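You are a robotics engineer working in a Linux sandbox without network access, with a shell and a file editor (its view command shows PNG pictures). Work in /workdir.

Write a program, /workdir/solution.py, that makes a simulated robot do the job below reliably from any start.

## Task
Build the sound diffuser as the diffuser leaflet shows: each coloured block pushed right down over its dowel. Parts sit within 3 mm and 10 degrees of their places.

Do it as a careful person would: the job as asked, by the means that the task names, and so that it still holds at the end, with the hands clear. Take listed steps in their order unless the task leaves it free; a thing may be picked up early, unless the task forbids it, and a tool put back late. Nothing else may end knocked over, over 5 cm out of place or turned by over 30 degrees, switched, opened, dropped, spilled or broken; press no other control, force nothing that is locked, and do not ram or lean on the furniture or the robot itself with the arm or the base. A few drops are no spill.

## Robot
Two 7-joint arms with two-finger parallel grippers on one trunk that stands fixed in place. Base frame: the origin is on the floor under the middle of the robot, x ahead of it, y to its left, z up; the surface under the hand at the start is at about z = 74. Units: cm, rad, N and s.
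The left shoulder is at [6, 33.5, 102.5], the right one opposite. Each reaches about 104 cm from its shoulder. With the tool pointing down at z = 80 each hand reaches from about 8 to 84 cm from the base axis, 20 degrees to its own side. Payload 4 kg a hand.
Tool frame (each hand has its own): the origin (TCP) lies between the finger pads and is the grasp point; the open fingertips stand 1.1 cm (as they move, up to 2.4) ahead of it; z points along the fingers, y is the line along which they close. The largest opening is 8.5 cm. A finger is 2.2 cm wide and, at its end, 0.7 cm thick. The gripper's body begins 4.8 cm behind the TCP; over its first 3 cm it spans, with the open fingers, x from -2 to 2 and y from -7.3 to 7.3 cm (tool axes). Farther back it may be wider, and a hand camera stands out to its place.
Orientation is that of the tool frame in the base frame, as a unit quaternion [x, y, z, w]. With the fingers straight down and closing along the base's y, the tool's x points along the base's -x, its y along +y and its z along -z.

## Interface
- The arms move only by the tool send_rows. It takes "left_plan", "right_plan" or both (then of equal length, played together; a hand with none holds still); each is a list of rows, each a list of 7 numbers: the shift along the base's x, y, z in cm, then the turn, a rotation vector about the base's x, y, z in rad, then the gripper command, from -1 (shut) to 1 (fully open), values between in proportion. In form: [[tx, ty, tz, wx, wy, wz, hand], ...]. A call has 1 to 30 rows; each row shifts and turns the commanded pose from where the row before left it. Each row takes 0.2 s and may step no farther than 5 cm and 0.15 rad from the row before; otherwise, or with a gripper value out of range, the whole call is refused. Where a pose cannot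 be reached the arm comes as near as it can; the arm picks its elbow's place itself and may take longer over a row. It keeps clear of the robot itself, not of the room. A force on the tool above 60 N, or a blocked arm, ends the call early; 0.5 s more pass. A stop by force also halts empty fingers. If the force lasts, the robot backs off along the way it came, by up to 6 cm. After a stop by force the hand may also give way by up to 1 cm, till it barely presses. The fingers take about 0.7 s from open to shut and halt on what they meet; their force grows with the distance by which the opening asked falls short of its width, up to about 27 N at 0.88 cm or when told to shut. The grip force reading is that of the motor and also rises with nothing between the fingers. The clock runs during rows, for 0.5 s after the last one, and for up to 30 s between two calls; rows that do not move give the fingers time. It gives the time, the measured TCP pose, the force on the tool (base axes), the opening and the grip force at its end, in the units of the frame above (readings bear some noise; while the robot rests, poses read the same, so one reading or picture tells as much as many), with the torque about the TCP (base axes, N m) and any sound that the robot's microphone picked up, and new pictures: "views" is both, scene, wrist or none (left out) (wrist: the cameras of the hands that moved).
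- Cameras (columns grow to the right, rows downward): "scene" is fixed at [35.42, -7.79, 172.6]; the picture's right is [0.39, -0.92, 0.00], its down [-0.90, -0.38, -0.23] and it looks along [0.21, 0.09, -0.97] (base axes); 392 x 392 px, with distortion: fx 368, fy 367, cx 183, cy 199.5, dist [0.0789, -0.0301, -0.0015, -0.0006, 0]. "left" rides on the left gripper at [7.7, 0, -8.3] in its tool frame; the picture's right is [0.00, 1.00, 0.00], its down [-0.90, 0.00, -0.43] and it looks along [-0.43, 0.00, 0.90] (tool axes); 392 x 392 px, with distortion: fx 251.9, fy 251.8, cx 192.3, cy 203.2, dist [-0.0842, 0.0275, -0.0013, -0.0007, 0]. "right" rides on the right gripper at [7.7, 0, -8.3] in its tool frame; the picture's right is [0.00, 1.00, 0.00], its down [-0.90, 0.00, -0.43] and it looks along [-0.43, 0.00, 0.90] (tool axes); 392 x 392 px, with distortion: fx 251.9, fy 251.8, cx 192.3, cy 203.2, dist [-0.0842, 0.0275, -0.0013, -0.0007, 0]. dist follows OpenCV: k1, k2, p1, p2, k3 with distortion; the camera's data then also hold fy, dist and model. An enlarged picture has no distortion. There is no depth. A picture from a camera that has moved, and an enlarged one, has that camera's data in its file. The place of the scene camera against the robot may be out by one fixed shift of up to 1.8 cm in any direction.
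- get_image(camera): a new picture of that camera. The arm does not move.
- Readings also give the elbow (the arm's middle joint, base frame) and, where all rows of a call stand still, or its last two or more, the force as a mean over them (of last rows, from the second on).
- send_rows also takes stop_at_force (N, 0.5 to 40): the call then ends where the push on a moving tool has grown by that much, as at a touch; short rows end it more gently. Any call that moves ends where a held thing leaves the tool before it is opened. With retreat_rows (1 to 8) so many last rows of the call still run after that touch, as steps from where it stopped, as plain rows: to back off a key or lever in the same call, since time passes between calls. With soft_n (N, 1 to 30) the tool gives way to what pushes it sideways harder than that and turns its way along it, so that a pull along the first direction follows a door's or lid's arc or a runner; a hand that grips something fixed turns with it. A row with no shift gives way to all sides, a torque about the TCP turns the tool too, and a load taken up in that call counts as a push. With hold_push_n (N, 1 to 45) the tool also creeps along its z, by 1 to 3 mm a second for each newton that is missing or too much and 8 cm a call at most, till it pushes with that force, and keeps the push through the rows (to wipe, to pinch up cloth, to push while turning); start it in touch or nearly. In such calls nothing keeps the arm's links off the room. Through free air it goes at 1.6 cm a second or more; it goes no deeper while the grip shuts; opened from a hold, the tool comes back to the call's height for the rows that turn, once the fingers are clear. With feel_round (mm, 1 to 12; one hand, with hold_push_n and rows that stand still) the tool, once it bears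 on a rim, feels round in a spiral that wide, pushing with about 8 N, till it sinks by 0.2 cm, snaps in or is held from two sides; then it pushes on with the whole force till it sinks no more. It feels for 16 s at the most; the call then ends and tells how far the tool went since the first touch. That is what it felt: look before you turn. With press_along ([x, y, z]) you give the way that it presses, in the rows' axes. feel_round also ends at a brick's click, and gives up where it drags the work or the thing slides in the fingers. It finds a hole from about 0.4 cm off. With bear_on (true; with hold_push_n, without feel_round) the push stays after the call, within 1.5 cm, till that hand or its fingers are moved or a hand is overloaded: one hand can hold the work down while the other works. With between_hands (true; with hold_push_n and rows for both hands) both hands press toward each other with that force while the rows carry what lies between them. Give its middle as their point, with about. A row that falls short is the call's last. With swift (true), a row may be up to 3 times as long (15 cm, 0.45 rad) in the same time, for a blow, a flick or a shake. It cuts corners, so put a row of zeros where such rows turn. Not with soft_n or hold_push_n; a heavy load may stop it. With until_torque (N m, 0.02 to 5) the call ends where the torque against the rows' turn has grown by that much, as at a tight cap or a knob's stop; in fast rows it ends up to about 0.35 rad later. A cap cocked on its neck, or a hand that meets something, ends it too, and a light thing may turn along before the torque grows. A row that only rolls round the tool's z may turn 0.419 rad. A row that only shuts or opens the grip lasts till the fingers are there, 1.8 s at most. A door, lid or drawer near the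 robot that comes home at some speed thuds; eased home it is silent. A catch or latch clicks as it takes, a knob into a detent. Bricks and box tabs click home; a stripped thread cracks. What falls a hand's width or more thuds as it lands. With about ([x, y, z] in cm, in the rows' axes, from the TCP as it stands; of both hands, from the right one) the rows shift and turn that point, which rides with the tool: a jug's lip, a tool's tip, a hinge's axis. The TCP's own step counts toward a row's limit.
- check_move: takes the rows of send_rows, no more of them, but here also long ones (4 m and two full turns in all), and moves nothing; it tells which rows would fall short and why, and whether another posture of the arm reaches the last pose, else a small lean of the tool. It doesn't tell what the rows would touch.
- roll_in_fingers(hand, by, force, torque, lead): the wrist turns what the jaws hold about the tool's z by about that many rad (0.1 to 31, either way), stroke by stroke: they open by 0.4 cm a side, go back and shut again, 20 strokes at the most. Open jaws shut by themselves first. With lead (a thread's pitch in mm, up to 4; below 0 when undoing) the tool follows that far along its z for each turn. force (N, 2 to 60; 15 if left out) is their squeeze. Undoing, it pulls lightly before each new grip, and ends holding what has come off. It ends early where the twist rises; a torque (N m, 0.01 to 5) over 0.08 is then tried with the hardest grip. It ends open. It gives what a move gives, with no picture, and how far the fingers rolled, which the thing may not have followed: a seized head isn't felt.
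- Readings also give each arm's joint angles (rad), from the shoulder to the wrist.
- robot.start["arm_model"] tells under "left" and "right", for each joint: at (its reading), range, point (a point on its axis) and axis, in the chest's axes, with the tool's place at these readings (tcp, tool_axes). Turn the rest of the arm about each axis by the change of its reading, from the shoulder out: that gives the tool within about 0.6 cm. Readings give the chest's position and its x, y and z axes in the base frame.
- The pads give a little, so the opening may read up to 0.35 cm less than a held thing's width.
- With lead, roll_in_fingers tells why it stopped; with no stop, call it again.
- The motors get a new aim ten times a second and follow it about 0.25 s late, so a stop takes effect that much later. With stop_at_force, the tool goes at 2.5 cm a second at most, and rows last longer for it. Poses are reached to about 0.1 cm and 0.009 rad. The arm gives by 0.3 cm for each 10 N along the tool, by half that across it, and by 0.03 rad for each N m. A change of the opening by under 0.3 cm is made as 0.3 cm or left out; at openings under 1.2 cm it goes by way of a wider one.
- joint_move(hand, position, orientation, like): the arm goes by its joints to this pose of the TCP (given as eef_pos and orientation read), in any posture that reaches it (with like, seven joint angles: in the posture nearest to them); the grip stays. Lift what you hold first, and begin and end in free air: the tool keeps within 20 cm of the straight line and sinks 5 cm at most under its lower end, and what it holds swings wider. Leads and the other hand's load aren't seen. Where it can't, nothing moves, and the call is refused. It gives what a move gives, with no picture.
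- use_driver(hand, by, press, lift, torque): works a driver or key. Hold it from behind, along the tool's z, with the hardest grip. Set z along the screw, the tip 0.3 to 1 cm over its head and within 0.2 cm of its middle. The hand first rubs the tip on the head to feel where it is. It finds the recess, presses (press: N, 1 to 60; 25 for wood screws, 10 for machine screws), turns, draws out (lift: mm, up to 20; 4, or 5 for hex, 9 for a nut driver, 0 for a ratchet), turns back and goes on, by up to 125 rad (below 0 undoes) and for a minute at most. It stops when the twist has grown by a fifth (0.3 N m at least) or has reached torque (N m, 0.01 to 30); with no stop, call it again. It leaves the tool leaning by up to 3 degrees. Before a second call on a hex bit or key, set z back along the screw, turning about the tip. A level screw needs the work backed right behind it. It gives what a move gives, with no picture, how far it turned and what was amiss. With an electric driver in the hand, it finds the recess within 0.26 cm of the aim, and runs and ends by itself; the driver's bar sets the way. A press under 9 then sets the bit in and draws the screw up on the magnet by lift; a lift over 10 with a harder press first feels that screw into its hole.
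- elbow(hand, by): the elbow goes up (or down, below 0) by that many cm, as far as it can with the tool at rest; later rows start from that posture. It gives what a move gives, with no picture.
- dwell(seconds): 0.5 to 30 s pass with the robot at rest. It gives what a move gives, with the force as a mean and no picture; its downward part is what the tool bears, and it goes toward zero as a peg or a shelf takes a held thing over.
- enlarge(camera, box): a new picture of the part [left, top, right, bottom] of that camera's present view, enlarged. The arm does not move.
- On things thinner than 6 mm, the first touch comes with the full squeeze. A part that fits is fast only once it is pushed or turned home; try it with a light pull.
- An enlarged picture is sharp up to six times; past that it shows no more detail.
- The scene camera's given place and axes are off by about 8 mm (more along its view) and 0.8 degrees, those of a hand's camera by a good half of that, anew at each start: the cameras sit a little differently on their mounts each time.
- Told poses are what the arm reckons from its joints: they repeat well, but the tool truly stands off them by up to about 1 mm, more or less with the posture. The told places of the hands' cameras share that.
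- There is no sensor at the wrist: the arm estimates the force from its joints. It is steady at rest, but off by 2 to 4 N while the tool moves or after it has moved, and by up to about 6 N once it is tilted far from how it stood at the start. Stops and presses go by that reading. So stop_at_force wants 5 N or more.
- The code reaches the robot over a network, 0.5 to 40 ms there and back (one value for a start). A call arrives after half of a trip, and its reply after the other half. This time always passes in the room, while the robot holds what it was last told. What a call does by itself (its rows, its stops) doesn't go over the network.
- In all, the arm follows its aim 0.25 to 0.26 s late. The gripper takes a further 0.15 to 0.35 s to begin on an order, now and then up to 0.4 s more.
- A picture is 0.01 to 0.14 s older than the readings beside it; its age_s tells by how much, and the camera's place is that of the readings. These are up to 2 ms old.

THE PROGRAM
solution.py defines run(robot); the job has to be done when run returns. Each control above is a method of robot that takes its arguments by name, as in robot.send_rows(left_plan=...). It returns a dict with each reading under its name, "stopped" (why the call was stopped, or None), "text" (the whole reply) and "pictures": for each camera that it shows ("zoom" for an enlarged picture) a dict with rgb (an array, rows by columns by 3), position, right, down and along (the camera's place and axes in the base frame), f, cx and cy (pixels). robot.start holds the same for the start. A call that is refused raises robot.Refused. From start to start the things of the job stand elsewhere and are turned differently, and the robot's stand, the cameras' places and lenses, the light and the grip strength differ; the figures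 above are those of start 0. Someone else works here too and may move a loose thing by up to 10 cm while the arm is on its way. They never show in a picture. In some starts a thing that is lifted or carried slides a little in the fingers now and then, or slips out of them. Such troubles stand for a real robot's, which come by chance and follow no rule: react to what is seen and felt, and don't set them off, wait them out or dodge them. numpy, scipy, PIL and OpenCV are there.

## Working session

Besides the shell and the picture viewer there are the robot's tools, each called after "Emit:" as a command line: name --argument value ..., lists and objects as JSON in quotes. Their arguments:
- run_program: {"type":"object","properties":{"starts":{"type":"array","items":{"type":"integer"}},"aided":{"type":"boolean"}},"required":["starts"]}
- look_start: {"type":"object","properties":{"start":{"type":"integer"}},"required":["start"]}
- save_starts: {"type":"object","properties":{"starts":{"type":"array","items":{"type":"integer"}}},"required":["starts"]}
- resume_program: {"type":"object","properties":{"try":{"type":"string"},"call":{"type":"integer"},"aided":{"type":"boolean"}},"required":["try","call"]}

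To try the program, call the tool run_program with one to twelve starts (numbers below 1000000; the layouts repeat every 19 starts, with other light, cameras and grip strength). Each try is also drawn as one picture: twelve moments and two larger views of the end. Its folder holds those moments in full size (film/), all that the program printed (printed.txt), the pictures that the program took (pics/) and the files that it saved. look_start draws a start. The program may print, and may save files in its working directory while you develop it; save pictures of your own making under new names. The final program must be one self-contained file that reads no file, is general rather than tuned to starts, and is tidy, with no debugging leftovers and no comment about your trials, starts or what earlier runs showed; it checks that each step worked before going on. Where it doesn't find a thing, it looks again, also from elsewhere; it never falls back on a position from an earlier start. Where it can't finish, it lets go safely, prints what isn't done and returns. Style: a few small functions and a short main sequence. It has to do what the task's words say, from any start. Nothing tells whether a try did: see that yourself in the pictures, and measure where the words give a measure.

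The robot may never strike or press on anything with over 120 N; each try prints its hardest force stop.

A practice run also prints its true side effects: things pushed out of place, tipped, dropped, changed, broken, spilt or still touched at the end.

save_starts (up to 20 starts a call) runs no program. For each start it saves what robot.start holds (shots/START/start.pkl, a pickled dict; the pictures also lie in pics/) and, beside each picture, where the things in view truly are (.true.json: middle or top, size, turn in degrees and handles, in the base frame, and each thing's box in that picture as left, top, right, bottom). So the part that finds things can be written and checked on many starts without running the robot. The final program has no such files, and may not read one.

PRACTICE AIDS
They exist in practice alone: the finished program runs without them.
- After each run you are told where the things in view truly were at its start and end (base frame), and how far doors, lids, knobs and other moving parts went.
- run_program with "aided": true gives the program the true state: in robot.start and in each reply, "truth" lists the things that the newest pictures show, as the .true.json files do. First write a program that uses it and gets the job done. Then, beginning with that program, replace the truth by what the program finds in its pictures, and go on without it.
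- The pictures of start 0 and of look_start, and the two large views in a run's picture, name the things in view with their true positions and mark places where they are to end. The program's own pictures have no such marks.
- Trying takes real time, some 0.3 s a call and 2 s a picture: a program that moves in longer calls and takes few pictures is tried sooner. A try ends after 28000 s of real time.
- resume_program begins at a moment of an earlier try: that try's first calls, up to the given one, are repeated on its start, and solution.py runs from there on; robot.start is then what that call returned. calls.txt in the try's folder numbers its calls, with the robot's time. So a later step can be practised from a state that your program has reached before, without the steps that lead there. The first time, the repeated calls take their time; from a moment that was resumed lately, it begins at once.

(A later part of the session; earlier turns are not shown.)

```bash
cd /workdir && cat src/c_things.py src/d_arm.py
```

```text
# ---------------------------------------------------------------- the things on the table

SLIDING = np.array([0.5, 0.5, 0, 0, 0, 0.1])                   # how far off a seed on the table may be
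TUMBLING = np.array([0.5, 0.5, 0.5, 0.12, 0.12, 0.12])        # and one in any other pose
RESTING = np.array([1, 1, 0.03, 0.002, 0.002, 0.3])            # leeway of a thing on a level face
LOOSE = np.array([1, 1, 1, 0.3, 0.3, 0.3])
HOLE_CONTRAST = 0.22                                           # the least by which a hole stands out from its face
END_FOR_END = frame(turn=[np.pi, 0, 0])


class Block:
    """A block; the z axis of its pose runs from the end with the hole to the top."""

    def __init__(self, colour, pose):
        self.colour, self.pose = colour, pose
        self.size = np.array([SIDE, SIDE, HEIGHT[colour]])
        self.ruled_out = []         # (hand, hold) that the arm cannot do
        self.surveyed = False       # seen from all sides
        self.looked_over = False    # for its hole

    @property
    def fallen(self):
        return abs(self.pose[2, 2]) < 0.9

    def match_near(self, views, spread=SLIDING, leeway=RESTING, axes=np.eye(3)):
        """Fit the block where it is thought to be, or up to some spreads away if that is clearly better."""
        seeds = nudged(self.pose, np.r_[np.zeros((1, 6)), RANDOM.normal(size=(600, 6))] * spread, axes)
        matches = [refine(views, FINE[self.colour], self.pose, leeway, axes, reach=4)]
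        matches += [refine(views, FINE[self.colour], rough, leeway + spread, axes, reach=4)
                    for rough in search(views, ROUGH[self.colour], seeds, spread / 3, 6, axes, slack=0.25, apart=0.3)]
        return max(matches, key=lambda match: match.score + 0.06 * (match is matches[0])
                   - 0.5 * np.linalg.norm(step_between(self.pose, match.pose)[3:]))

    def hole_end(self, view):
        """Whether the view tells that the hole is at the pose's top (1) or bottom (-1); 0 if it shows neither end."""
        middles = np.pad(grid(*[np.linspace(-0.3, 0.3, 7)] * 2), ((0, 0), (0, 1)))
        for end in (1, -1):
            face = self.pose @ frame(end * self.size[2] / 2 * UP)
            rings = [placed(face, middles[:, None] + radius * spins(16)[:, :3, 0]) for radius in (0.2, 0.62, 1.04)]
            if end * unit(view.eye - face[:3, 3]) @ face[:3, 2] > 0.4 and view.locate(rings[2])[3].all():
                steps = np.diff([view.light_at(ring) for ring in rings], axis=0).reshape(2, -1, 2, 8).mean(2)
                rim, beyond = np.abs(np.median(steps, 2))       # a shadow has no sharp rim
                note("hole", self.colour, end, round(float((rim - beyond).max()), 3), round(end * unit(view.eye - face[:3, 3]) @ face[:3, 2], 2), patch=view.light_at(placed(face, np.pad(grid(*[np.linspace(-1.6, 1.6, 33)] * 2), ((0, 0), (0, 1)))).reshape(33, 33, 3)))
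                return end if (rim - beyond).max() > HOLE_CONTRAST else -end
        return 0


ROUGH = {colour: box_shape(Block(colour, np.eye(4)), colour, 1.4) for colour in HEIGHT}
FINE = {colour: box_shape(padded([Block(colour, np.eye(4))], -BEVEL)[0], colour, 0.4) for colour in HEIGHT}


def cell_frame(cell, height=0.0):
    return frame([(cell[0] - 1.5) * PITCH, (cell[1] - 1.5) * PITCH + GRID_Y, height])


def dowel_shape(cell, eye):
    """The outline that a dowel has from the eye, all in the board's frame."""
    foot = cell_frame(cell)[:3, 3]
    towards = np.arctan2(*(eye - foot)[1::-1])
    angles = towards + np.array([-1.57, -1.57, 1.57, 1.57, -0.6, 0, 0.6, 2.54, 3.14, 3.74])
    outward = np.c_[np.cos(angles), np.sin(angles), 0 * angles]
    points = foot + outward * DOWEL_RADIUS + np.outer([0.3, 0.6, 0.3, 0.6, 0, 0, 0, 1, 1, 1], UP) * DOWEL_HEIGHT
    points[7:] -= 0.08 * outward[7:]
    ways = np.r_[[UP] * 4, np.cross(UP, outward[4:])]
    return Shape(points, ways, np.tile(UP, (10, 2, 1)), np.zeros(10, int), np.zeros((0, 3)), np.zeros((0, 3)), np.zeros(0, int))


class Board:
    """The backboard with the blocks that sit on it."""
    PLATE = Box(frame(-BOARD[2] / 2 * UP), BOARD)
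    BARE = np.c_[grid([-8, -4.2, 0, 4.2, 8], [-7.5, -3.5, 0.7, 4.9, 9]), np.zeros(25)]      # spots between the dowels

    def __init__(self):
        self.pose = None
        self.seated = {}        # cell: its block, in the board's frame

    def lay(self, pose):
        """Take the board to lie flat on the table at this pose."""
        self.pose = frame([*pose[:2, 3], TABLE + BOARD[2]], np.arctan2(pose[1, 0], pose[0, 0]) * UP)

    def boxes(self):
        return [] if self.pose is None else carried(self.pose, [self.PLATE, *self.seated.values()])

    def dowels(self):
        size = np.array([2 * DOWEL_RADIUS, 2 * DOWEL_RADIUS, DOWEL_HEIGHT])
        return [] if self.pose is None else [Box(self.pose @ cell_frame(cell, DOWEL_HEIGHT / 2), size) for cell in CELLS]

    def shape(self, view, pose, spacing):
        """What the view shows of the board if it lies about at this pose."""
        eye = placed(inverse(pose), view.eye[None])[0]
        plate = box_shape(self.PLATE, "wood", spacing)
        parts = [plate._replace(spots=self.BARE, normals=np.tile(UP, (25, 1)), colours=np.full(25, plate.colours[0])),
                 box_shape(Box(frame([0, STRIP_Y, 0]), STRIP), "dark", spacing)]
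        parts += [box_shape(block, block.colour, spacing * 1.5) for block in self.seated.values()]
        parts += [dowel_shape(cell, eye) for cell in CELLS if cell not in self.seated and spacing < 1]
        shape = joined(parts)
        edge, spot = (first_hit(eye, points - eye, self.seated.values()) > 0.995 for points in (shape.points, shape.spots))
        edge &= shape.points[:, 2] > -0.01
        return Shape(*(field[edge] for field in shape[:4]), *(field[spot] for field in shape[4:]))

    def match_near(self, view, guess, off=1.0, leeway=RESTING):
        """Fit the board to a view, from a pose that is good to about off (cm)."""
        spread = np.array([0.5, 0.5, 0.3 * leeway[2], 0, 0, 0.03]) * off
        seeds = nudged(guess, np.r_[np.zeros((1, 6)), RANDOM.normal(size=(300, 6))] * spread)
        rough = search([view], self.shape(view, guess, 0.99), seeds, spread / 2, slack=0.3 * off)[0]
        return refine([view], self.shape(view, rough, 0.4), rough, leeway)

    def candidates(self, view):
        """Rough poses of the board in a view of the whole table, the likeliest first."""
        middles = level_frames(np.arange(28, 88, 1.5), np.arange(-40, 40, 1.5), TABLE + BOARD[2], [0])
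        if self.seated:
            middles = middles[distance(middles, self.pose) < 13]
        else:
            probes = np.c_[grid(*[np.linspace(-7, 7, 7)] * 2), np.zeros(49)]
            woody = view.colours_at(placed(middles, probes))[COLOURS.index("wood")].mean(1)
            middles = middles[np.argsort(-woody)[:200]]
        matches = []
        for quarter in range(4):
            yaws = np.radians(90 * quarter + np.arange(-42, 45, 6))
            seeds = (middles[:, None] @ frame(turn=np.outer(yaws, UP))).reshape(-1, 4, 4)
            shape = self.shape(view, middles[len(middles) // 2] @ frame(turn=yaws[7] * UP), 2.5)
            for rough in search([view], shape, seeds, SLIDING * [1, 1, 0, 0, 0, 0.4], count=2, slack=0.8):
                matches.append(self.match_near(view, rough))
        return [match.pose for match in sorted(matches, key=lambda match: -merit(*match[1:]))]


def coloured_middles(views, colour, heights, things):
    """Free places at these heights where a block would cover a patch of its colour, the likeliest first."""
    middles = grid(np.arange(25, 92, 1.1), np.arange(-58, 58, 1.1), heights)
    probes = middles[:, None] + np.r_[np.eye(3), -np.eye(3)] * 1.1
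    found, shown = np.sum([(view.colours_at(probes)[COLOURS.index(colour)], view.locate(probes)[3]) for view in views], (0, 3))
    cover = found / np.maximum(shown, 4 * len(views))
    middles, cover = middles[cover > 0.45], cover[cover > 0.45]
    for box in padded(things, 0.6):
        cover[(np.abs(placed(inverse(box.pose), middles)) < box.size / 2).all(1)] = 0
    order = np.argsort(-cover * RANDOM.uniform(0.9, 1, len(cover)))
    return frame(middles[order[cover[order] > 0]])


def attitudes(leans, rolls):
    """Turns of a block: its axis leaning by these angles in all directions, rolled by these angles."""
    return np.array([frame(turn=yaw * UP) @ frame(turn=[0, lean, 0]) @ frame(turn=roll * UP)
                     for lean in leans for roll in rolls
                     for yaw in np.linspace(0, 2 * np.pi, 1 + int(21 * np.sin(lean)), endpoint=False)])


def block_matches(views, colour, things, tumbled):
    """Matches for blocks of a colour that stand or lie on the table, or that have tumbled into any pose."""
    quarter = np.radians(np.arange(0, 90, 15))
    kinds = [([TABLE + HEIGHT[colour] / 2], attitudes([0], quarter), SLIDING, RESTING, 600),
             ([TABLE + SIDE / 2], attitudes([np.pi / 2], [0]), SLIDING, RESTING, 600)]
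    if tumbled:
        kinds.append((np.arange(76, 91, 1.2), attitudes(np.radians([0, 18, 36, 54, 72, 90]), quarter[::2]), TUMBLING, LOOSE, 160))
    matches = []
    for heights, turns, spread, leeway, most in kinds:
        seeds = (coloured_middles(views, colour, heights, things)[:most, None] @ turns).reshape(-1, 4, 4)
        for pose in search(views, ROUGH[colour], seeds, spread, count=12) if len(seeds) else ():
            match = refine(views, FINE[colour], pose, leeway, reach=4)
            matches.append(match._replace(score=match.score - 0.08 * (leeway is LOOSE)))
    return sorted(matches, key=lambda match: -merit(*match[1:]))


def plan_spots():
    """Spots in the leaflet's drawing: nine in each cell, and some on the FRONT label."""
    cells = (np.array(CELLS)[:, None] - 1.5 + grid(*[(-0.3, 0, 0.3)] * 2)).reshape(-1, 2)
    label = grid(np.linspace(-1.5, 1.5, 7), [(STRIP_Y - GRID_Y) / PITCH])
    return np.pad(np.r_[cells, label] * PLAN_PITCH, ((0, 0), (0, 1)))


def read_plan(view, near=None):
    """The pose of the leaflet's FROM ABOVE drawing, its colour for each cell, and how sure that is."""
    lean = frame(turn=-np.pi / 2 * UP) @ frame(turn=[LEAFLET_LEAN, 0, 0])
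    spots = plan_spots()

    def read(poses):
        found = view.colours_at(placed(poses, spots))
        cells = found[:4, :, :144].reshape(4, len(poses), 16, 9).mean(3)
        fours = np.sort(cells, 2)[..., -4:].mean((0, 2))
        return cells, fours + 0.1 * found[COLOURS.index("dark"), :, 144:].mean(1)

    if near is None:
        poses = level_frames(np.arange(60, 110, 0.8), np.arange(-45, 35, 0.8), PLAN_Z, [0]) @ lean
        poses = poses[view.colours_at(placed(poses, spots[4:144:9]))[:3].max(2).min(0) > 0.5]
        poses = np.concatenate([nudged(poses, np.r_[np.zeros(5), yaw]) for yaw in np.radians(np.arange(-24, 25, 8))])
        if not len(poses):
            return None, {}, 0.0
        near = poses[read(poses)[1].argmax()]
    for scale in (1, 0.6, 0.3, 0.2):
        steps = RANDOM.normal(size=(300, 6)) * SLIDING * scale
        near = nudged(near, steps[np.argsort(-read(nudged(near, steps))[1])[:8]].mean(0))
    cells = read(near[None])[0][:, 0]
    plan = {cell: COLOURS[index] for cell, index in zip(CELLS, cells.argmax(0))}
    even = all(list(plan.values()).count(colour) == 4 for colour in HEIGHT)
    return near, plan, even * np.diff(np.sort(cells, 0)[-2:], axis=0).min()


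def stand_boxes(drawing):
    """The leaflet and its stand, from the pose of its drawing."""
    level = drawing @ frame(turn=[-LEAFLET_LEAN, 0, 0])
    return [*carried(drawing, [span([-34.5, -7.5, -3], [9.5, 24.5, 0.2])]),
            *carried(level, [span([-35.5, -4.4, TABLE - PLAN_Z], [10.5, 16, -6.5])])]


# ---------------------------------------------------------------- the arms

SHOULDER = np.array([6, 33.5, 102.5])
UPPER_ARM, FOREARM, WRIST, ELBOW_OUT = 42.1, 31.4, 30.95, np.radians(33)
REACH = 71.8                                    # from the shoulder to the wrist, with the elbow still bent
WIDE, OPEN, SHUT = 8.5, 5.15, 0.0               # openings: to look, to go round a block, to hold it
FINGERTIP = 2.25                                # ahead of the TCP while a block is held
TRAVEL_Z, SAFE_Z = 90.0, 99.0                   # an empty hand clears any block, and any two on top of each other
HOME_JOINTS = [-0.9, 0.1, -0.6, 1.85, 0.05, 1.2, 2.5]


def tool_frame(position, heading, tilt=0.0):
    """Fingers down, leaning by tilt towards the heading, which is the way the hand camera looks."""
    return frame(position, heading * UP) @ frame(turn=[0, np.pi - tilt, 0])


def hand_boxes(opening):
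    """Fingers, palm, wrist, camera and wrist housing, in the tool frame."""
    tip, half = np.interp(opening, [SHUT, SIDE, 5.4, WIDE], [2.4, FINGERTIP, 2.0, 1.1]), max(opening, 1.5) / 2
    links = ((1.1, 0.8, 0, 1), (1.1, 1.5, 1, 3.8), (2, 3.1, 3.8, 9))
    fingers = [span([-width, side * half, tip - start], [width, side * (half + thickness), tip - end])
               for side in (-1, 1) for width, thickness, start, end in links]
    return fingers + [span([-2, -6.6, -10], [2, 6.6, -4.8]), span([-5.5, -4.5, -35], [4.5, 4.5, -7]),
                      span([4, -1.7, -12], [10.5, 1.7, -7.3]), span([3.5, -5.3, -17], [8.5, 5.3, -13.5])]


class Hand:
    """One arm with its gripper and camera."""

    def __init__(self, robot, side):
        self.robot, self.side, self.sign = robot, side, 1 if side == "left" else -1
        self.shoulder = SHOULDER * [1, self.sign, 1]
        self.home = tool_frame([36, self.sign * 42, 103], self.sign * 0.9)
        self.tint = table_tint(robot.start["pictures"][side]["rgb"])
        self.mount = np.eye(4)                              # the camera's true pose in its told one
        self.opening, self.load = WIDE, None                # the load is a block in the tool frame
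        self.read(robot.start)
        self.aim = self.pose

    def read(self, reply):
        turn = Rotation.from_quat(reply[f"{self.side}_orientation"]).as_rotvec()
        self.pose = frame(reply[f"{self.side}_eef_pos"], turn)
        self.gripping = abs(reply[f"{self.side}_opening"] - SIDE) < 0.4 and reply[f"{self.side}_grasp_force"] > 8

    def unwind(self):
        """Go home by the joints, if the arm can, into the posture that leaves the wrist room to turn."""
        position, turn = self.home[:3, 3].tolist(), Rotation.from_matrix(self.home[:3, :3]).as_quat().tolist()
        with suppress(self.robot.Refused):
            self.read(self.robot.joint_move(hand=self.side, position=position, orientation=turn, like=HOME_JOINTS))
            self.aim = self.pose

    @property
    def parked(self):
        return distance(self.aim, self.home) < 2

    def park(self, obstacles):
        try:
            if not self.parked:
                self.travel(self.home, obstacles)
        except Trouble:
            self.rise(SAFE_Z + 4)
            self.unwind()

    def boxes(self):
        return [*hand_boxes(SIDE), self.load] if self.load else hand_boxes(self.opening)

    def to_wrist(self, poses):
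        """The line from the shoulder to the wrist, and its length."""
        line = poses[..., :3, 3] - WRIST * poses[..., :3, 2] - self.shoulder
        return line, np.linalg.norm(line, axis=-1, keepdims=True)

    def strain(self, poses):
        """How awkward each pose is for the arm; infinite where it is out of reach."""
        line, length = self.to_wrist(poses)
        way = line / length
        sideways = unit(np.cross(UP, way))
        out = np.cos(ELBOW_OUT) * np.cross(way, sideways) + self.sign * np.sin(ELBOW_OUT) * sideways
        along = (UPPER_ARM ** 2 - FOREARM ** 2 + length ** 2) / (2 * length)
        forearm = unit(line - along * way - np.sqrt(np.maximum(UPPER_ARM ** 2 - along ** 2, 0)) * out)
        x, y, z = np.moveaxis(np.einsum("...k,...kj->...j", forearm, poses[..., :3, :3]), -1, 0)
        length, bend, roll = length[..., 0], np.arccos(z.clip(-1, 1)), np.arctan2(-self.sign * y, -x) % (2 * np.pi)
        reached = (30 < length) & (length < REACH) & (0.4 < bend) & (bend < 1.95) & (0.2 < roll) & (roll < 4.6)
        return np.where(reached, (np.maximum(length - 66, 0) / 5) ** 2 + ((roll - 1.2) / 2) ** 2, np.inf)

    def between(self, start, goal, pace):
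        """Poses on the way to the goal: as straight as the arm's length allows, and turning the way round that the wrist can."""
        headings = self.sign * ((self.sign * np.arctan2(-np.r_[start[0, 1], goal[0, 1]], np.r_[start[1, 1], goal[1, 1]])
                                 + 1.3) % (2 * np.pi) - 1.3)
        first, last = frame(turn=np.outer(-headings, UP)) @ [start, goal]
        lean, swing = step_between(first, last)[3:], headings[1] - headings[0]
        for count in itertools.count(int(max(distance(start, goal), 32 * np.hypot(swing, np.linalg.norm(lean))) / pace) + 1):
            share = np.linspace([0], [1], count + 1)
            poses = frame(turn=(headings[0] + share * swing) * UP) @ frame(turn=share * lean) @ first
            poses[:, :3, 3] = start[:3, 3] + share * (goal - start)[:3, 3]
            line, length = self.to_wrist(poses)
            poses[:, :3, 3] -= unit(line * [1, 1, 0]) * (length - max(REACH, *length[[0, -1], 0])).clip(0)
            if distance(poses[1:], poses[:-1]).max() <= pace:
                return poses[1:]

    def rows(self, poses):
        grip = float(np.interp(self.opening, [SHUT, 4.3, 5.42, 6.44, WIDE], [-1, 0, 0.27, 0.5, 1]))
        return [[*step_between(a, b).tolist(), grip] for a, b in zip([self.aim, *poses], poses)]

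    def can_reach(self, goals):
        poses = np.concatenate([self.between(a, b, 15) for a, b in zip([self.aim, *goals], goals)])
        return "every row is in reach" in self.robot.check_move(**{f"{self.side}_plan": self.rows(poses[:30])})["text"]

    def send(self, poses, **options):
        """Drive through the poses and keep track of the commanded one; gives the last reply."""
        for first in range(0, len(poses), 30):
            part = poses[first:first + 30]
            reply = self.robot.send_rows(**{f"{self.side}_plan": self.rows(part)}, **options)
            self.read(reply)
            halted = reply["stopped"] or distance(self.pose, part[-1]) > 1
            self.aim = self.halted_aim(part, reply) if halted else nudged(part[-1], 0.15 * step_between(part[-1], self.pose))
            if self.load and not self.gripping:
                lost, self.load = self.load, None
                raise Trouble(f"the {lost.colour} block slipped out of the fingers")
            if halted:
                break
        return reply

    def halted_aim(self, poses, reply):
        if "on the row's line" not in str(reply["stopped"]):
            return self.pose
        line = (poses[-1] - self.aim)[:3, 3]
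        share = line @ (self.pose - self.aim)[:3, 3] / (line @ line + 1e-9)
        return nudged(self.aim, share * step_between(self.aim, poses[-1]))

    def move(self, goal):
        reply = self.send(self.between(self.aim, goal, 2.5 if self.load else 4.5))
        if reply["stopped"] or distance(self.pose, goal) > 1:
            raise Trouble(f"the {self.side} hand did not get where it should: {reply['stopped'] or 'out of reach'}")

    def rise(self, height):
        """Go up towards that height, as far as the arm gets."""
        self.send(self.between(self.aim, at_least(self.aim, height), 2.5))

    def travel(self, goal, obstacles, floor=TRAVEL_Z):
        """Rise, then go across to the goal or above it, as low as the obstacles allow."""
        for height in np.arange(floor, 116, 1.2):
            start, end = at_least(self.aim, height), at_least(goal, height)
            if all(clear(carried(pose, self.boxes()), obstacles, 0.8) for pose in self.between(start, end, 2.0)[::-1]):
                if distance(start, self.aim) > 0.3:
                    self.move(start)
                return self.move(end)
        raise Trouble(f"the {self.side} hand has no clear way")

    def lower(self, goal):
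        """Go gently to the goal or a first touch; gives how far above the goal that ends."""
        self.send(self.between(self.aim, goal, 0.3), stop_at_force=6)
        return self.pose[2, 3] - goal[2, 3]

    def feel_for_dowel(self):
        self.send([self.aim] * 2, hold_push_n=10, feel_round=4, press_along=[0, 0, -1])

    def set_fingers(self, opening):
        self.opening, self.load = opening, None
        self.send([self.aim] * 5)

    def look(self):
        """A view from the hand camera, with the hand at rest."""
        reply = self.send([self.aim], views="wrist")
        view = View(reply["pictures"][self.side], self.tint, self.mount)
        return view.hidden_by(carried(self.pose, hand_boxes(SIDE if self.load else self.opening)))

    def viewpoint(self, spot, swing, height, aslant, obstacles):
        """A pose that shows the spot from that far above, turned outwards by swing; None if there is none."""
        outward = unit((spot - self.shoulder) * [1, 1, 0])
        heading = np.arctan2(outward[1], outward[0]) + self.sign * swing
        for lean in np.radians([0, 10, 20, 30, 40]):
            turn = np.cross(lean * outward - aslant, UP)
            pose = frame(spot, turn) @ tool_frame(height / np.cos(np.linalg.norm(turn)) * UP, heading)
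            if self.strain(pose) < 3.5 and clear(carried(pose, hand_boxes(WIDE)), obstacles, 2) and self.can_reach([pose]):
                return pose
        return None
```

```bash
cd /workdir && sed -n 1,330p src/e_job.py
```

```text
# ---------------------------------------------------------------- knowing where things are

TABLE_TOP = span([0, -100, TABLE - 5], [130, 100, TABLE])


class Bench:
    """The two hands and all that is known of the things on the table."""

    def __init__(self, robot):
        self.robot = robot
        self.hands = [Hand(robot, side) for side in ("left", "right")]
        self.tint = table_tint(robot.start["pictures"]["scene"]["rgb"])
        self.shift, self.ready = np.eye(4), False       # the shift makes the scene camera agree with the hands
        self.board, self.loose, self.stand, self.plan = Board(), [], [], {}
        self.extent = []                                # the least and most y of the area that the parts take up
        self.move, self.mishap = None, None             # the move under way, and where the last one went wrong
        self.bad_grasps = []                            # tool poses with which moves went wrong

    def things(self, without=None):
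        return [*self.stand, *self.board.boxes(), *(block for block in self.loose if block is not without)]

    def fixtures(self):
        return [*padded(self.stand, 0.5), *self.board.boxes(), *self.board.dowels()]

    def obstacles(self):
        return [TABLE_TOP, *self.fixtures(), *padded(self.loose, 0.5)]

    def flanks(self, block):
        """Room for the low things that may stand on either side of the parts and of this block."""
        ys = np.r_[self.extent, corners(*padded([block], 2.5))[:, 1]]
        return [span([0, y, TABLE], [130, far, TABLE + 7.5]) for y, far in ((ys.min(), -200), (ys.max(), 200))]

    def distrust(self, poses):
        """What each tool pose costs for being like those that went wrong."""
        return 25 * sum((distance(poses, bad) < 4) & (np.linalg.norm((poses - bad)[:, :3, :3], axis=(1, 2)) < 0.55)
                        for bad in self.bad_grasps) ** 2

    def empty_cells(self, colour):
        return [cell for cell in CELLS if self.plan[cell] == colour and cell not in self.board.seated]

    def due_cells(self):
        """The empty cells of the colour whose turn it is."""
        return next(filter(None, map(self.empty_cells, HEIGHT)), [])

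    def lacking(self, colour):
        return 4 - sum(block.colour == colour for block in [*self.loose, *self.board.seated.values()])

    def admit(self, block):
        """Take note of a loose block if one of its colour is missing and there is room for it."""
        if self.lacking(block.colour) and clear([block], [TABLE_TOP, *self.things()], -0.7):
            self.loose.append(block)

    def park(self, but=None):
        for hand in self.hands:
            if hand is not but:
                hand.park(self.obstacles())

    def scene_view(self, around=None):
        """The scene camera's view, or the enlarged part of it round some points."""
        view = View(self.robot.get_image(camera="scene")["pictures"]["scene"], self.tint).moved(self.shift)
        if around is not None:
            zoom = self.robot.enlarge(camera="scene", box=view.frame_round(around))
            view = View(zoom["pictures"]["zoom"], self.tint).moved(self.shift)
        return view.hidden_by([box for hand in self.hands for box in carried(hand.pose, hand.boxes())])

    def views_of(self, spot, hands=None, height=SAFE_Z - TABLE, aslant=0):
        """Hand-camera views of a spot from one side after another, by the nearer hand first."""
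        hands = hands or sorted(self.hands, key=lambda hand: np.linalg.norm(spot - hand.shoulder))
        for hand, swing in itertools.product(hands, (0.5, 1.5, 2.5, 3.5)):
            self.park(but=hand)
            pose = hand.viewpoint(spot, swing, height, aslant, self.obstacles())
            if pose is not None:
                hand.opening = WIDE
                with suppress(Trouble):
                    hand.travel(pose, self.obstacles())
                yield hand.look()


def leaflet_views(bench):
    """Views of the leaflet: the scene camera's, enlarged if it finds the drawing, then those of the hands."""
    view = bench.scene_view()
    drawing = read_plan(view)[0]
    if drawing is not None:
        yield bench.scene_view(placed(drawing, plan_spots() * 2))
    yield view
    for hand in bench.hands:
        hand.travel(tool_frame([48, hand.sign * 15, 104], -hand.sign * 0.2, 0.6), bench.obstacles())
        yield hand.look()
        bench.park()


def read_leaflet(bench):
    for view in leaflet_views(bench):
        drawing, plan, sure = read_plan(view)
        note("plan", round(float(sure), 2), "".join(plan[c][0] for c in plan), None if drawing is None else drawing[:3, 3].round(1))
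        if sure > 0.3:
            bench.plan, bench.stand = plan, stand_boxes(drawing)
            return
    raise Trouble("the leaflet's plan cannot be read")


def spot_board(bench):
    """Find the board with the scene camera."""
    bench.park()
    rough = bench.board.candidates(bench.scene_view().hidden_by(bench.stand))[0]
    zoom = bench.scene_view(corners(Box(rough, BOARD + [4, 4, 12])))
    match = bench.board.match_near(zoom, rough, 1.0, np.array([2, 2, 1, 0.005, 0.005, 0.3]))
    note("scene board", match=match)
    bench.board.lay(rough)
    return match.pose


def calibrate(bench, hand):
    """Find how the hand's camera truly sits, from views of the board from several sides."""
    board, sights, hand.mount = bench.board, [], np.eye(4)
    for view in bench.views_of(board.pose[:3, 3], [hand], height=16):
        match = board.match_near(view, board.pose, 2.5, LOOSE)
        note("calibrate", hand.side, match=match)
        if match.score > 0.5:
            sights.append((view.pose, inverse(view.pose) @ match.pose))
            board.lay(match.pose)
    if len(sights) < 2:
        raise Trouble(f"the {hand.side} camera does not show the board")

    def poses(x):
        return frame(x[:3], x[3:6]), nudged(board.pose, np.r_[x[6:8], 0, 0, 0, x[8]])

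    def misfit(x):
        mount, pose = poses(x)
        errors = [step_between(camera @ mount @ sight, pose) / [0.05, 0.05, 0.07, 0.004, 0.004, 0.002] for camera, sight in sights]
        return np.r_[np.ravel(errors), x[:3] / 0.4, x[3:6] / 0.008]

    fit = least_squares(misfit, np.zeros(9), loss="soft_l1")
    note("mount", fit.x[:6].round(4).tolist(), np.abs(fit.fun).max().round(1), fit.fun.std().round(2))
    if np.abs(fit.fun).max() > 8:
        raise Trouble(f"the {hand.side} camera's views of the board disagree")
    hand.mount, board.pose = poses(fit.x)


def set_up(bench):
    """Read the plan and bring the three cameras into agreement."""
    for hand in bench.hands:
        hand.unwind()
    read_leaflet(bench)
    told = spot_board(bench)
    for hand in bench.hands:
        calibrate(bench, hand)
    bench.shift = bench.board.pose @ inverse(told)
    bench.stand, bench.ready = carried(bench.shift, bench.stand), True


def track_board(bench, view, off=1.0, least=0.6):
    """Correct the board's pose from a view; tells whether the view shows it. A fuller board matches less well."""
    match = bench.board.match_near(view.hidden_by(bench.loose), bench.board.pose, off)
    note("board", step_between(bench.board.pose, match.pose)[[0, 1, 5]].round(3), match=match)
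    shown = match.score > least * (1 - len(bench.board.seated) / 32)
    if shown:
        bench.board.lay(match.pose)
    return shown


def check_cell(bench, views, cell):
    """Take note of whether the cell's block sits right down on the board, if the views show that."""
    board, before = bench.board, bench.board.seated.pop(cell, None)
    block = Block(bench.plan[cell], seats(bench, cell)[0])
    match = block.match_near([view.hidden_by(bench.things()) for view in views],
                             np.array([0.1, 0.1, 0.6, 0.01, 0.01, 0.02]), np.array([0.2, 0.2, 0.2, 0.005, 0.005, 0.05]))
    note("cell", cell, step_between(block.pose, match.pose).round(3), match=match)
    if before and (match.seen < 0.4 or match.score > 0.3 and distance(match.pose, block.pose) < 0.6):
        board.seated[cell] = before
    elif match.score > 0.5 and match.seen > 0.2 and distance(match.pose, block.pose) < 0.35:
        board.seated[cell] = Block(block.colour, inverse(board.pose) @ match.pose)


def blocks_near(bench, spot):
    return [block for block in bench.loose if np.linalg.norm(block.pose[:2, 3] - spot[:2]) < 15]


def recheck_blocks(bench, views, spot):
    """Correct the poses of the loose blocks round a spot; gives the scores of those in plain view."""
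    scores = {}
    for block in blocks_near(bench, spot):
        match = block.match_near([view.hidden_by(bench.things(without=block)) for view in views])
        note("recheck", block.colour, step_between(block.pose, match.pose)[[0, 1, 5]].round(2), match=match)
        if match.seen > 0.55:
            scores[block] = match.score
            block.pose = match.pose if match.score > 0.4 else block.pose
    return scores


def add_blocks(bench, views, tumbled):
    """Take note of the missing blocks that the views show."""
    for colour in filter(bench.lacking, HEIGHT):
        things = bench.things()
        for match in block_matches([view.hidden_by(things) for view in views], colour, things, tumbled):
            if match.score > 0.4 and match.seen > 0.3 and clear([Block(colour, match.pose)], [TABLE_TOP, *bench.things()], -0.7):
                note("found", colour, f"lean {np.degrees(np.arccos(match.pose[2, 2].clip(-1, 1))):.0f}", match=match)
            if match.score > 0.55 and match.seen > 0.4:
                bench.admit(Block(colour, match.pose))


def survey(bench, spot, cells=()):
    """Look at a part of the table from all sides, and put right what is known of it and of these cells."""
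    views = list(itertools.islice(bench.views_of(np.r_[spot[:2], TABLE]), 4))
    if views:
        for cell in cells:
            check_cell(bench, views, cell)
        doubtful = {block: score for block, score in recheck_blocks(bench, views, spot).items() if score < 0.8}
        bench.loose = [block for block in bench.loose if block not in doubtful]
        add_blocks(bench, views, tumbled=True)
        for block, score in doubtful.items():
            if score > 0.3:
                bench.admit(block)
    for block in blocks_near(bench, spot):
        block.surveyed = True


def look_for_hole(bench, block):
    """Look at an end of a fallen block, and turn its pose end for end if the hole is at the other one."""
    axis, things, block.looked_over = block.pose[:3, 2], bench.things(without=block), True
    for end in sorted((axis, -axis), key=lambda end: end[0] - 2 * end[2]):
        for view in bench.views_of(block.pose[:3, 3] + end * block.size[2] / 2, height=16, aslant=0.55 * end):
            match = block.match_near([view.hidden_by(things)], TUMBLING * 0.3, LOOSE * 0.1)
            note("end", block.colour, match=match)
            hole = match.score > 0.5 and Block(block.colour, match.pose).hole_end(view.hidden_by(things))
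            if hole == 1:
                block.pose = block.pose @ END_FOR_END
            if hole:
                return


def take_stock(bench):
    """Find the board and every loose block afresh, looking closely where the last move went wrong."""
    bench.loose = []
    spot_board(bench)
    if not any(track_board(bench, view, 2.0, 0.4) for view in bench.views_of(bench.board.pose[:3, 3])):
        raise Trouble("the board is not where the scene camera showed it")
    bench.park()
    for hand in bench.hands:
        hand.unwind()
    add_blocks(bench, [bench.scene_view()], tumbled=False)
    if bench.mishap is not None:
        survey(bench, bench.mishap, bench.due_cells())
    for spot in [bench.board.pose[:3, 3], *grid([45, 70], [0, -28, 28])]:
        if any(map(bench.lacking, HEIGHT)):
            survey(bench, spot, bench.due_cells())
    ys = [thing.pose[1, 3] for thing in bench.loose + bench.board.boxes()]
    bench.extent = bench.extent or [min(ys) - 12, max(ys) + 12]


# ---------------------------------------------------------------- choosing a move

MARGIN = 0.35       # the least room between a hand and a loose block


# A hand takes a block to a goal, in a cell or on the table; the hold is the tool's pose in the
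# block's frame, and the blockers are loose blocks in the way.
Move = namedtuple("Move", "cost hand block hold goal cell blockers")


def grips(colour):
    """Tool poses on a block, in its frame: on either end, the fingertips just under 2 cm deep, and across its middle."""
    tilts = np.radians([0, 10, 20, 30, 45, 55, 65, 80])
    holds = [(HEIGHT[colour] / 2 - 0.9, tilt) for tilt in np.r_[tilts, -tilts[1:]]] + [(0, np.pi / 2), (0, -np.pi / 2)]
    tops = np.array([tool_frame(height * UP, quarter * np.pi / 2, tilt) @ frame((1.05 - abs(np.sin(tilt)) - FINGERTIP) * UP)
                     for quarter in range(4) for height, tilt in holds])
    return np.concatenate([tops, END_FOR_END @ tops])


GRIPS = {colour: grips(colour) for colour in HEIGHT}


def tight_grips(block):
    """More grips, off the middle or shallower, for a block that is hard to get at."""
    holds = (GRIPS[block.colour][:, None] @ frame(grid([-1.1, 0, 1.1], [0], [-0.7, 0]))).reshape(-1, 4, 4)
    tips = placed(holds, FINGERTIP * UP[None])[:, 0]
    return holds[(np.abs(tips) < block.size / 2 - 0.7).all(1)]


def effort(hand, poses):
    """How little the hand likes to work at each pose and above it."""
    lean, cost = np.arccos(-poses[..., 2, 2].clip(-1, 1)), np.full(poses.shape[:-2], np.inf)
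    fit = (lean < 1.2) & (np.abs(poses[..., 2, 1]) < 0.72)
    poses = poses[fit]
    cost[fit] = hand.strain(poses) + hand.strain(raised(poses, 12)) + (lean[fit] / 0.35) ** 2 + 10 * poses[:, 2, 1] ** 2 \
        + np.where(lowest(poses, hand_boxes(OPEN)) > TABLE + 0.15, 0, np.inf)
    return cost


def crowding(room):
    return 6 * (room < MARGIN).sum() + 2 * (1.5 - room).clip(0, 1).sum()


def best_move(bench, block, holds, goals, cell=None, later=0):
    """The easiest way to bring a block by one of the holds to one of the goals, given what each would cost later."""
    body, fixed = hand_boxes(OPEN), bench.fixtures() + bench.flanks(block)
    others = [other for other in bench.loose if other is not block]
    picks, places = block.pose @ holds, goals[:, None] @ holds
    costs = np.array([effort(hand, picks) + effort(hand, places) + distance(picks, places) / 30 + np.c_[later]
                      + 0.5 * hand.parked for hand in bench.hands]) + bench.distrust(picks)
    for side, hand in enumerate(bench.hands):
        for hold in (hold for by, hold in block.ruled_out if by is hand):
            costs[side, :, (holds == hold).all((1, 2))] = np.inf
    for grip in np.flatnonzero(np.isfinite(costs).any((0, 1))):
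        taking = carried(picks[grip], body)
        costs[..., grip] += crowding(gaps(taking, others)) if clear(taking, fixed + [block], 0.15) else np.inf
    best = Move(200, None, block, None, None, cell, [])
    for side, goal, grip in zip(*np.unravel_index(np.argsort(costs, axis=None)[:1000], costs.shape)):
        if costs[side, goal, grip] < best.cost and clear(carried(places[goal, grip], body), fixed, 0.15):
            room = gaps([*carried(places[goal, grip], body), Block(block.colour, goals[goal])], others)
            cost = costs[side, goal, grip] + crowding(room)
            if cost < best.cost:
                blocked = np.minimum(room, gaps(carried(picks[grip], body), others)) < MARGIN
                best = Move(cost, bench.hands[side], block, holds[grip], goals[goal], cell, list(itertools.compress(others, blocked)))
    return best


def seats(bench, cell):
    """The four poses in which the cell's block may sit."""
    return bench.board.pose @ cell_frame(cell, HEIGHT[bench.plan[cell]] / 2) @ spins(4)


def onward_cost(bench, colour, starts, ends):
    """For each start, roughly what it would cost to bring a block on from there to one of the ends."""
    costs = [effort(hand, starts[:, None] @ GRIPS[colour]) + effort(hand, ends[:, None] @ GRIPS[colour]).min(0) for hand in bench.hands]
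    return np.min(costs, (0, 2)).clip(0, 40)
```

```bash
cd /workdir && sed -n 331,640p src/e_job.py; cat dev/wrap.py
```

```text
def move_aside(bench, block, cells=None, keep_free=(), hold=None):
    """A move to a free spot on the table from which the block can go on to a cell: upright, or else on its side."""
    spots = level_frames(np.arange(34, 63, 4.0), np.arange(-24, 25, 4.0), TABLE, [0])
    things = [*bench.things(), *keep_free, *padded(carried(bench.board.pose, [Board.PLATE]), 3)]
    room = gaps(things, [Box(spot, np.array([0, 0, 20])) for spot in spots])
    spots = spots[np.argsort(np.abs(spots[:, 1, 3]) / 10 - room)[:16]]
    spots = (spots[:, None] @ spins(12)).reshape(-1, 4, 4)
    upright = raised(spots, block.size[2] / 2)
    lying = (raised(spots, SIDE / 2)[:, None] @ frame(turn=[0, np.pi / 2, 0]) @ spins(4)).reshape(-1, 4, 4)
    seated = np.concatenate([seats(bench, cell) for cell in cells or bench.empty_cells(block.colour) or CELLS])
    choices = (GRIPS[block.colour], tight_grips(block)) if hold is None else (hold[None],)
    for holds, (goals, ends) in itertools.product(choices, ((upright, seated), (lying, upright))):
        move = best_move(bench, block, holds, goals, later=onward_cost(bench, block.colour, goals, ends))
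        if move.hand:
            break
    return move


def next_move(bench):
    """The move that comes next. Blocks are matched to cells so that all stay within reach."""
    cells = bench.due_cells()
    colour = bench.plan[cells[0]]
    blocks = [block for block in bench.loose if block.colour == colour]
    if not blocks:
        raise Trouble(f"no loose {colour} block is found")
    moves = [[best_move(bench, block, GRIPS[colour], seats(bench, cell), cell) for cell in cells] for block in blocks]
    pairs = zip(*linear_sum_assignment([[move.cost for move in row] for row in moves]))
    move = min((moves[i][j] for i, j in pairs), key=lambda move: move.cost)
    if not move.hand or move.blockers and move.block.fallen:
        move = min(move, move_aside(bench, move.block, [move.cell]), key=lambda move: move.cost)
    for _ in range(3):
        if move.blockers:
            swept = [box for pose in (move.block.pose, move.goal) for box in carried(pose @ move.hold, hand_boxes(OPEN))]
            move = min((move_aside(bench, block, keep_free=swept) for block in move.blockers), key=lambda move: move.cost)
    return move


def free_paths(block, obstacles):
    """Ways for a block to slide, of one or two straight legs, the shortest first; each is a row of shifts."""
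    ways = (frame(turn=np.arctan2(*block.pose[1::-1, 2]) * UP) @ spins(16))[:, :3, 0]
    room = np.minimum(gaps([block], obstacles), 0.3) - 0.4

    def longer(path):
        for way, length in itertools.product(ways, (4, 9, 15)):
            steps = path[-1] + np.outer(np.linspace(0.25, 1, 4), length * way)
            if (gaps([Block(block.colour, pose) for pose in frame(steps) @ block.pose], obstacles) > room).all():
                yield np.r_[path, steps]

    paths = list(longer(np.zeros((1, 3))))
    paths += [bent for path in paths for bent in longer(path)]
    return sorted(paths, key=lambda path: np.linalg.norm(np.diff(path, axis=0), axis=1).sum())


def plan_drag(bench, block):
    """A hand, and its poses, that drag a block by the shut fingertips on its top to where it can be gripped."""
    obstacles = bench.fixtures() + [other for other in bench.loose if other is not block]
    above = block.pose[:3, 3] + 10 * UP
    top = above - (first_hit(above, -UP, [block]) - 0.5) * UP
    leans = frame(top, np.radians(grid([0, -20, 20], [0, -15, -30, -45], [0])))
    tools = (leans[:, None] @ spins(12) @ tool_frame(FINGERTIP * UP, 0)).reshape(-1, 4, 4)

    @functools.cache
    def can_grip(*shift):
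        trial, moved = copy.copy(bench), Block(block.colour, frame(shift) @ block.pose)
        trial.loose = [moved if other is block else other for other in bench.loose]
        move = move_aside(trial, moved)
        return move.hand and not move.blockers

    tools = tools[[clear(carried(tool, hand_boxes(SHUT)), obstacles, 0.3) for tool in tools]]
    for path in free_paths(block, obstacles) if len(tools) else ():
        poses = frame(path) @ tools[:, None]
        costs = np.array([effort(hand, poses).mean(1) for hand in bench.hands]) + bench.distrust(tools)
        if np.isfinite(costs).any() and can_grip(*np.fix(path[-1] / 2) * 2):
            for side, tool in zip(*np.unravel_index(np.argsort(costs, axis=None)[:np.isfinite(costs).sum()], costs.shape)):
                hand, way = bench.hands[side], poses[tool]
                if all(clear(carried(pose, hand_boxes(SHUT)), obstacles, 0.3) for pose in way) \
                        and hand.can_reach([raised(way[0], 8), *way[::4]]):
                    return hand, way
    raise Trouble(f"no hand can get at the {block.colour} block")


# ---------------------------------------------------------------- moving a block

def grasp_pose(move, back=0.0):
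    """The tool's pose on the block, or that far back on the steepest way that runs along the jaws."""
    grasp = move.block.pose @ move.hold
    return frame(back * unit(UP - grasp[2, 1] * grasp[:3, 1])) @ grasp


def look_closer(bench, block):
    """Make sure how a block lies, then where its hole is; tells whether either was still to do."""
    if not block.surveyed:
        survey(bench, block.pose[:3, 3])
    elif block.fallen and not block.looked_over:
        look_for_hole(bench, block)
    else:
        return False
    bench.park()
    return True


def approach(bench, move):
    """Bring the hand over the block and look; tells whether the move still suits what is seen."""
    hand, block = move.hand, move.block
    bench.park(but=hand)
    place = move.goal @ move.hold
    if not hand.can_reach([grasp_pose(move, 6), grasp_pose(move), raised(place, 12), place]):
        if hand.parked:
            block.ruled_out.append((hand, move.hold))
        bench.park()
        return False
    hand.opening = OPEN
    hand.travel(grasp_pose(move, 6), bench.obstacles())
    view = hand.look()
    score = recheck_blocks(bench, [view], block.pose[:3, 3]).get(block, 1)
    if score < 0.3:
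        raise Trouble(f"the {block.colour} block is not where it was")
    if score < 0.7 and look_closer(bench, block):
        return False
    if not block.looked_over and block.hole_end(view) == 1:
        look_for_hole(bench, block)
        bench.park()
        return False
    others = [other for other in bench.loose if other is not block]
    return clear(carried(grasp_pose(move), hand.boxes()), others, MARGIN - 0.1)


def pick(bench, move):
    hand, block = move.hand, move.block
    hand.move(at_least(grasp_pose(move, 3), hand.aim[2, 3]))
    hand.move(grasp_pose(move, 3))
    if hand.lower(grasp_pose(move)) > 0.3:
        raise Trouble(f"the fingers met something above the {block.colour} block")
    hand.set_fingers(SHUT)
    if not hand.gripping:
        raise Trouble(f"the fingers missed the {block.colour} block")
    hand.load = Block(block.colour, inverse(move.hold))
    bench.loose.remove(block)


def measure_load(hand, view, hold):
    """Correct the pose that the block has between the fingers, where it slides more readily than it turns."""
    held = Block(hand.load.colour, hand.pose @ frame(hand.load.pose[:3, 3], step_between(hold, np.eye(4))[3:]))
    match = held.match_near([view], np.array([0.7, 0.08, 0.6, 0, 0.12, 0]), np.array([0.2, 0.2, 0.1, 0.005, 0.03, 0.005]), hand.pose[:3, :3])
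    note("load", step_between(hand.load.pose, inverse(hand.pose) @ match.pose).round(3), match=match)
    if match.score < 0.25:
        raise Trouble(f"the {held.colour} block is not seen between the fingers")
    hand.load.pose = inverse(hand.pose) @ match.pose


def hover(bench, move, target):
    """Hold the block just above the target, or as near as the things round it allow, and look."""
    hand = move.hand
    hand.travel(raised(target @ inverse(hand.load.pose), DOWEL_HEIGHT + 1), bench.obstacles(), floor=hand.aim[2, 3])
    view = hand.look()
    measure_load(hand, view, move.hold)
    return view.hidden_by(carried(hand.pose, [hand.load]))


def push_down(hand, target):
    """Lower the block onto the target and press it there; gives how far above the target it stays."""
    height = (target @ inverse(hand.load.pose))[2, 3]
    return hand.lower(raised(hand.aim, height - 0.5 - hand.aim[2, 3])) - 0.5


def try_beside(hand, target):
    """Lift the block off the dowel and try round that spot till it goes down; gives what push_down gives."""
    middle = raised(hand.aim, 0.7)
    for offset in 0.18 * spins(6)[[0, 3, 1, 4, 2, 5], :3, 0]:
        hand.send([at_least(hand.aim, middle[2, 3]), frame(offset) @ middle])
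        left = push_down(hand, target)
        note("beside", round(left, 2), offset.round(2))
        if left < 0.6:
            break
    return left


def release(hand):
    hand.set_fingers(OPEN)
    hand.move(raised(hand.aim, 3))
    hand.move(at_least(raised(hand.aim, 3), TRAVEL_Z))


def seat(bench, move):
    """Push the held block down over the cell's dowel, let go and check that it sits."""
    hand, board, colour = move.hand, bench.board, move.block.colour
    local = inverse(board.pose) @ move.goal
    for attempt in range(6):
        if not track_board(bench, hover(bench, move, board.pose @ local)):
            raise Trouble("the board is not where it was")
        goal = at_least(board.pose @ local @ inverse(hand.load.pose), hand.aim[2, 3])
        if np.linalg.norm(step_between(hand.aim, goal) * [1, 1, 0, 10, 10, 10]) > 0.8:
            continue
        hand.move(goal)
        left = push_down(hand, board.pose @ local)
        note("lowered", round(left, 2), step_between(goal, hand.pose).round(3))
        if 0.6 < left < 1.6 and attempt == 1:
            left = try_beside(hand, board.pose @ local)
        elif 0.6 < left and attempt > 1:
            hand.feel_for_dowel()
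            left = push_down(hand, board.pose @ local)
            note("felt", round(left, 2), step_between(goal, hand.pose).round(3))
        if left < 0.6:
            break
    else:
        raise Trouble(f"the {colour} block does not go over its dowel")
    release(hand)
    view = hand.look()
    track_board(bench, view.hidden_by([Block(colour, board.pose @ local)]))
    check_cell(bench, [view], move.cell)
    if move.cell not in board.seated:
        raise Trouble(f"the {colour} block does not sit in its cell")


def set_down(bench, move):
    """Put the held block down on the table."""
    hand = move.hand
    hover(bench, move, move.goal)
    hand.move(at_least(move.goal @ inverse(hand.load.pose), hand.aim[2, 3]))
    if push_down(hand, raised(move.goal, -0.2)) > 0.7:
        raise Trouble(f"the {move.block.colour} block does not come to rest on the table")
    release(hand)
    move.block.pose, move.block.ruled_out, move.block.surveyed = move.goal, [], False
    bench.loose.append(move.block)


def drag(bench, hand, poses):
    """Drag a block that no hand can grip into the open, and see where it ends up."""
    note("DRAG", hand.side, poses[[0, 4, -1], :3, 3].round(1).tolist(), round(np.degrees(np.arccos(-poses[0][2, 2]))))
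    bench.bad_grasps.append(poses[0])
    hand.opening = SHUT
    hand.travel(raised(poses[0], 2), bench.obstacles())
    hand.move(raised(poses[0], 2))
    if hand.lower(raised(poses[0], -1.5)) > 0.3:
        hand.send(raised(poses, (hand.pose - poses[0])[2, 3] - 0.3), stop_at_force=20)
    hand.rise(SAFE_Z)
    bench.mishap = poses[-1, :3, 3]
    take_stock(bench)


def abandon_move(bench):
    """Put down what the hand holds, on a free spot if possible, and lift the hand clear."""
    move, hand = bench.move, bench.move.hand
    bench.move, bench.mishap = None, hand.pose[:3, 3]
    with suppress(Trouble):
        hand.send([hand.aim] * 3)
        if hand.load:
            hand.rise(SAFE_Z)
            if not track_board(bench, hand.look().hidden_by(carried(hand.pose, [hand.load])), 2.0):
                spot_board(bench)
            single = copy.copy(bench)
            single.hands = [hand]
            aside = move_aside(single, move.block, hold=move.hold)
            if aside.hand:
                set_down(bench, aside)
    with suppress(Trouble):
        if hand.load:
            hand.lower(raised(hand.aim, -30))
    hand.set_fingers(OPEN)
    hand.rise(SAFE_Z)
    bench.bad_grasps.append(grasp_pose(move))


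def build(bench):
    """Seat the blocks that are due, one after another, then look the whole build over."""
    for _ in range(70):
        if not bench.due_cells():
            survey(bench, bench.board.pose[:3, 3], CELLS)
            if not bench.due_cells():
                return
        move = next_move(bench)
        if (move.block.fallen or not move.hand) and look_closer(bench, move.block):
            continue
        if not move.hand or move.blockers:
            bench.park()
            drag(bench, *plan_drag(bench, move.block))
            continue
        bench.move = move
        note("MOVE", move.hand.side, move.block.colour, move.cell, round(move.cost, 1), round(np.degrees(np.arccos(-move.hold[2, 2]))))
        if approach(bench, move):
            pick(bench, move)
            (seat if move.cell else set_down)(bench, move)
        bench.move = None
    raise Trouble("the moves lead nowhere")


def run(robot):
    bench, setbacks = Bench(robot), []
    while setbacks.count(len(bench.board.seated)) < 8:
        try:
            if not bench.ready:
                set_up(bench)
            take_stock(bench)
            build(bench)
            break
        except (Trouble, robot.Refused) as trouble:
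            print(trouble)
            setbacks.append(len(bench.board.seated))
            if bench.move:
                abandon_move(bench)
    bench.park()
    empty = [cell for cell in CELLS if cell not in bench.board.seated]
    print(f"not done: no block sits in these cells (column, row): {empty}" if empty else "the diffuser is built")


# ================================================================ development wrapper
import pickle, time, traceback, io
np.set_printoptions(suppress=True, linewidth=200)
LOG, STATE = [], {"t": 0.0, "truth": [], "n": 0}


CHAOS = 0.0
EXTRA = []


def note(*words, match=None, patch=None):
    text = " ".join(str(w) for w in words)
    if patch is not None:
        EXTRA.append((STATE["n"], text, patch))
    if match is not None:
        p = match.pose
        text += f" s{match.score:.2f} v{match.seen:.2f} at {p[:3, 3].round(2)} {np.degrees(np.arctan2(p[1, 0], p[0, 0])):.1f}"
        near = [(np.linalg.norm(p[:2, 3] - t["centre"][:2]), t) for t in STATE["truth"] if ("board" in t["name"]) == ("board" in text or "calib" in text)]
        if near:
            t = min(near, key=lambda n: n[0])[1]
            text += f" | {t['name'][0]} {(p[:3, 3] - t['centre']).round(2)} tilt{t['tilt']}"
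    STATE["out"].write(f"{STATE['n']:4d} {STATE['t']:6.1f} {text}\n"); STATE["out"].flush()


class Proxy:
    def __init__(self, robot):
        self.robot, self.start, self.Refused = robot, robot.start, robot.Refused
        self.keep("start", {}, robot.start)

    def keep(self, name, args, reply):
        STATE["n"] = len(LOG)
        LOG.append((name, args, reply))
        STATE["t"] = reply.get("time_s", STATE["t"])
        if reply.get("pictures") and "truth" in reply:
            STATE["truth"] = reply["truth"]
        for line in reply.get("text", "").splitlines():
            if "sound" in line or "heard" in line or "thud" in line:
                note("   SOUND", line)
        if reply.get("stopped") and "as much as was asked" not in reply["stopped"]:
            note("   STOP", reply["stopped"][:110])
        if name == "check_move" and "every row" not in reply["text"]:
            note("   CHECK", reply["text"][:200])

    def sabotage(self, args):
        """Practice only: opens the fingers in the middle of a carry."""
        key = [k for k in args if k.endswith("_plan")][0]
        rows = args[key]
        if "rng" not in STATE:
            STATE["rng"], STATE["drops"] = np.random.default_rng(int(self.start["pictures"]["scene"]["rgb"].sum())), 0
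        if rows[0][6] > -1 or len(args) > 1 or np.abs(np.array(rows)[:, :3]).sum() < 1.5 or STATE["drops"] >= 5 or STATE["rng"].random() > CHAOS:
            return False
        STATE["drops"] += 1
        k = min(int(STATE["rng"].integers(len(rows))) + 1, 24)
        args[key] = rows[:k] + [r[:6] + [0.2] for r in (rows[k:] + [[0] * 7] * 3)[:3]]
        return True

    def __getattr__(self, name):
        def call(**args):
            if STATE["t"] > 2000:
                raise RuntimeError("practice time limit")
            drop = name == "send_rows" and CHAOS and self.sabotage(args)
            reply = getattr(self.robot, name)(**args)
            if drop:
                reply["stopped"] = "CHAOS: the held thing left the tool"
            self.keep(name, args, reply)
            return reply
        return call


plain_run, plain_print = run, print


def print(*words):
    note("!!!!", *words)
    plain_print(f"{STATE['t']:.0f}s", *words)


def run(robot):
    STATE["out"] = open(STATE.get("file", "notes.txt"), "w")
    t0 = time.process_time()
    try:
        plain_run(Proxy(robot))
    except Exception:
        print(traceback.format_exc()[-900:])
    plain_print("done", STATE["t"], "cpu", round(time.process_time() - t0), "calls", len(LOG))
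    if "file" not in STATE:
        pickle.dump(LOG, open("log.pkl", "wb"))
        pickle.dump(EXTRA, open("extra.pkl", "wb"))
```

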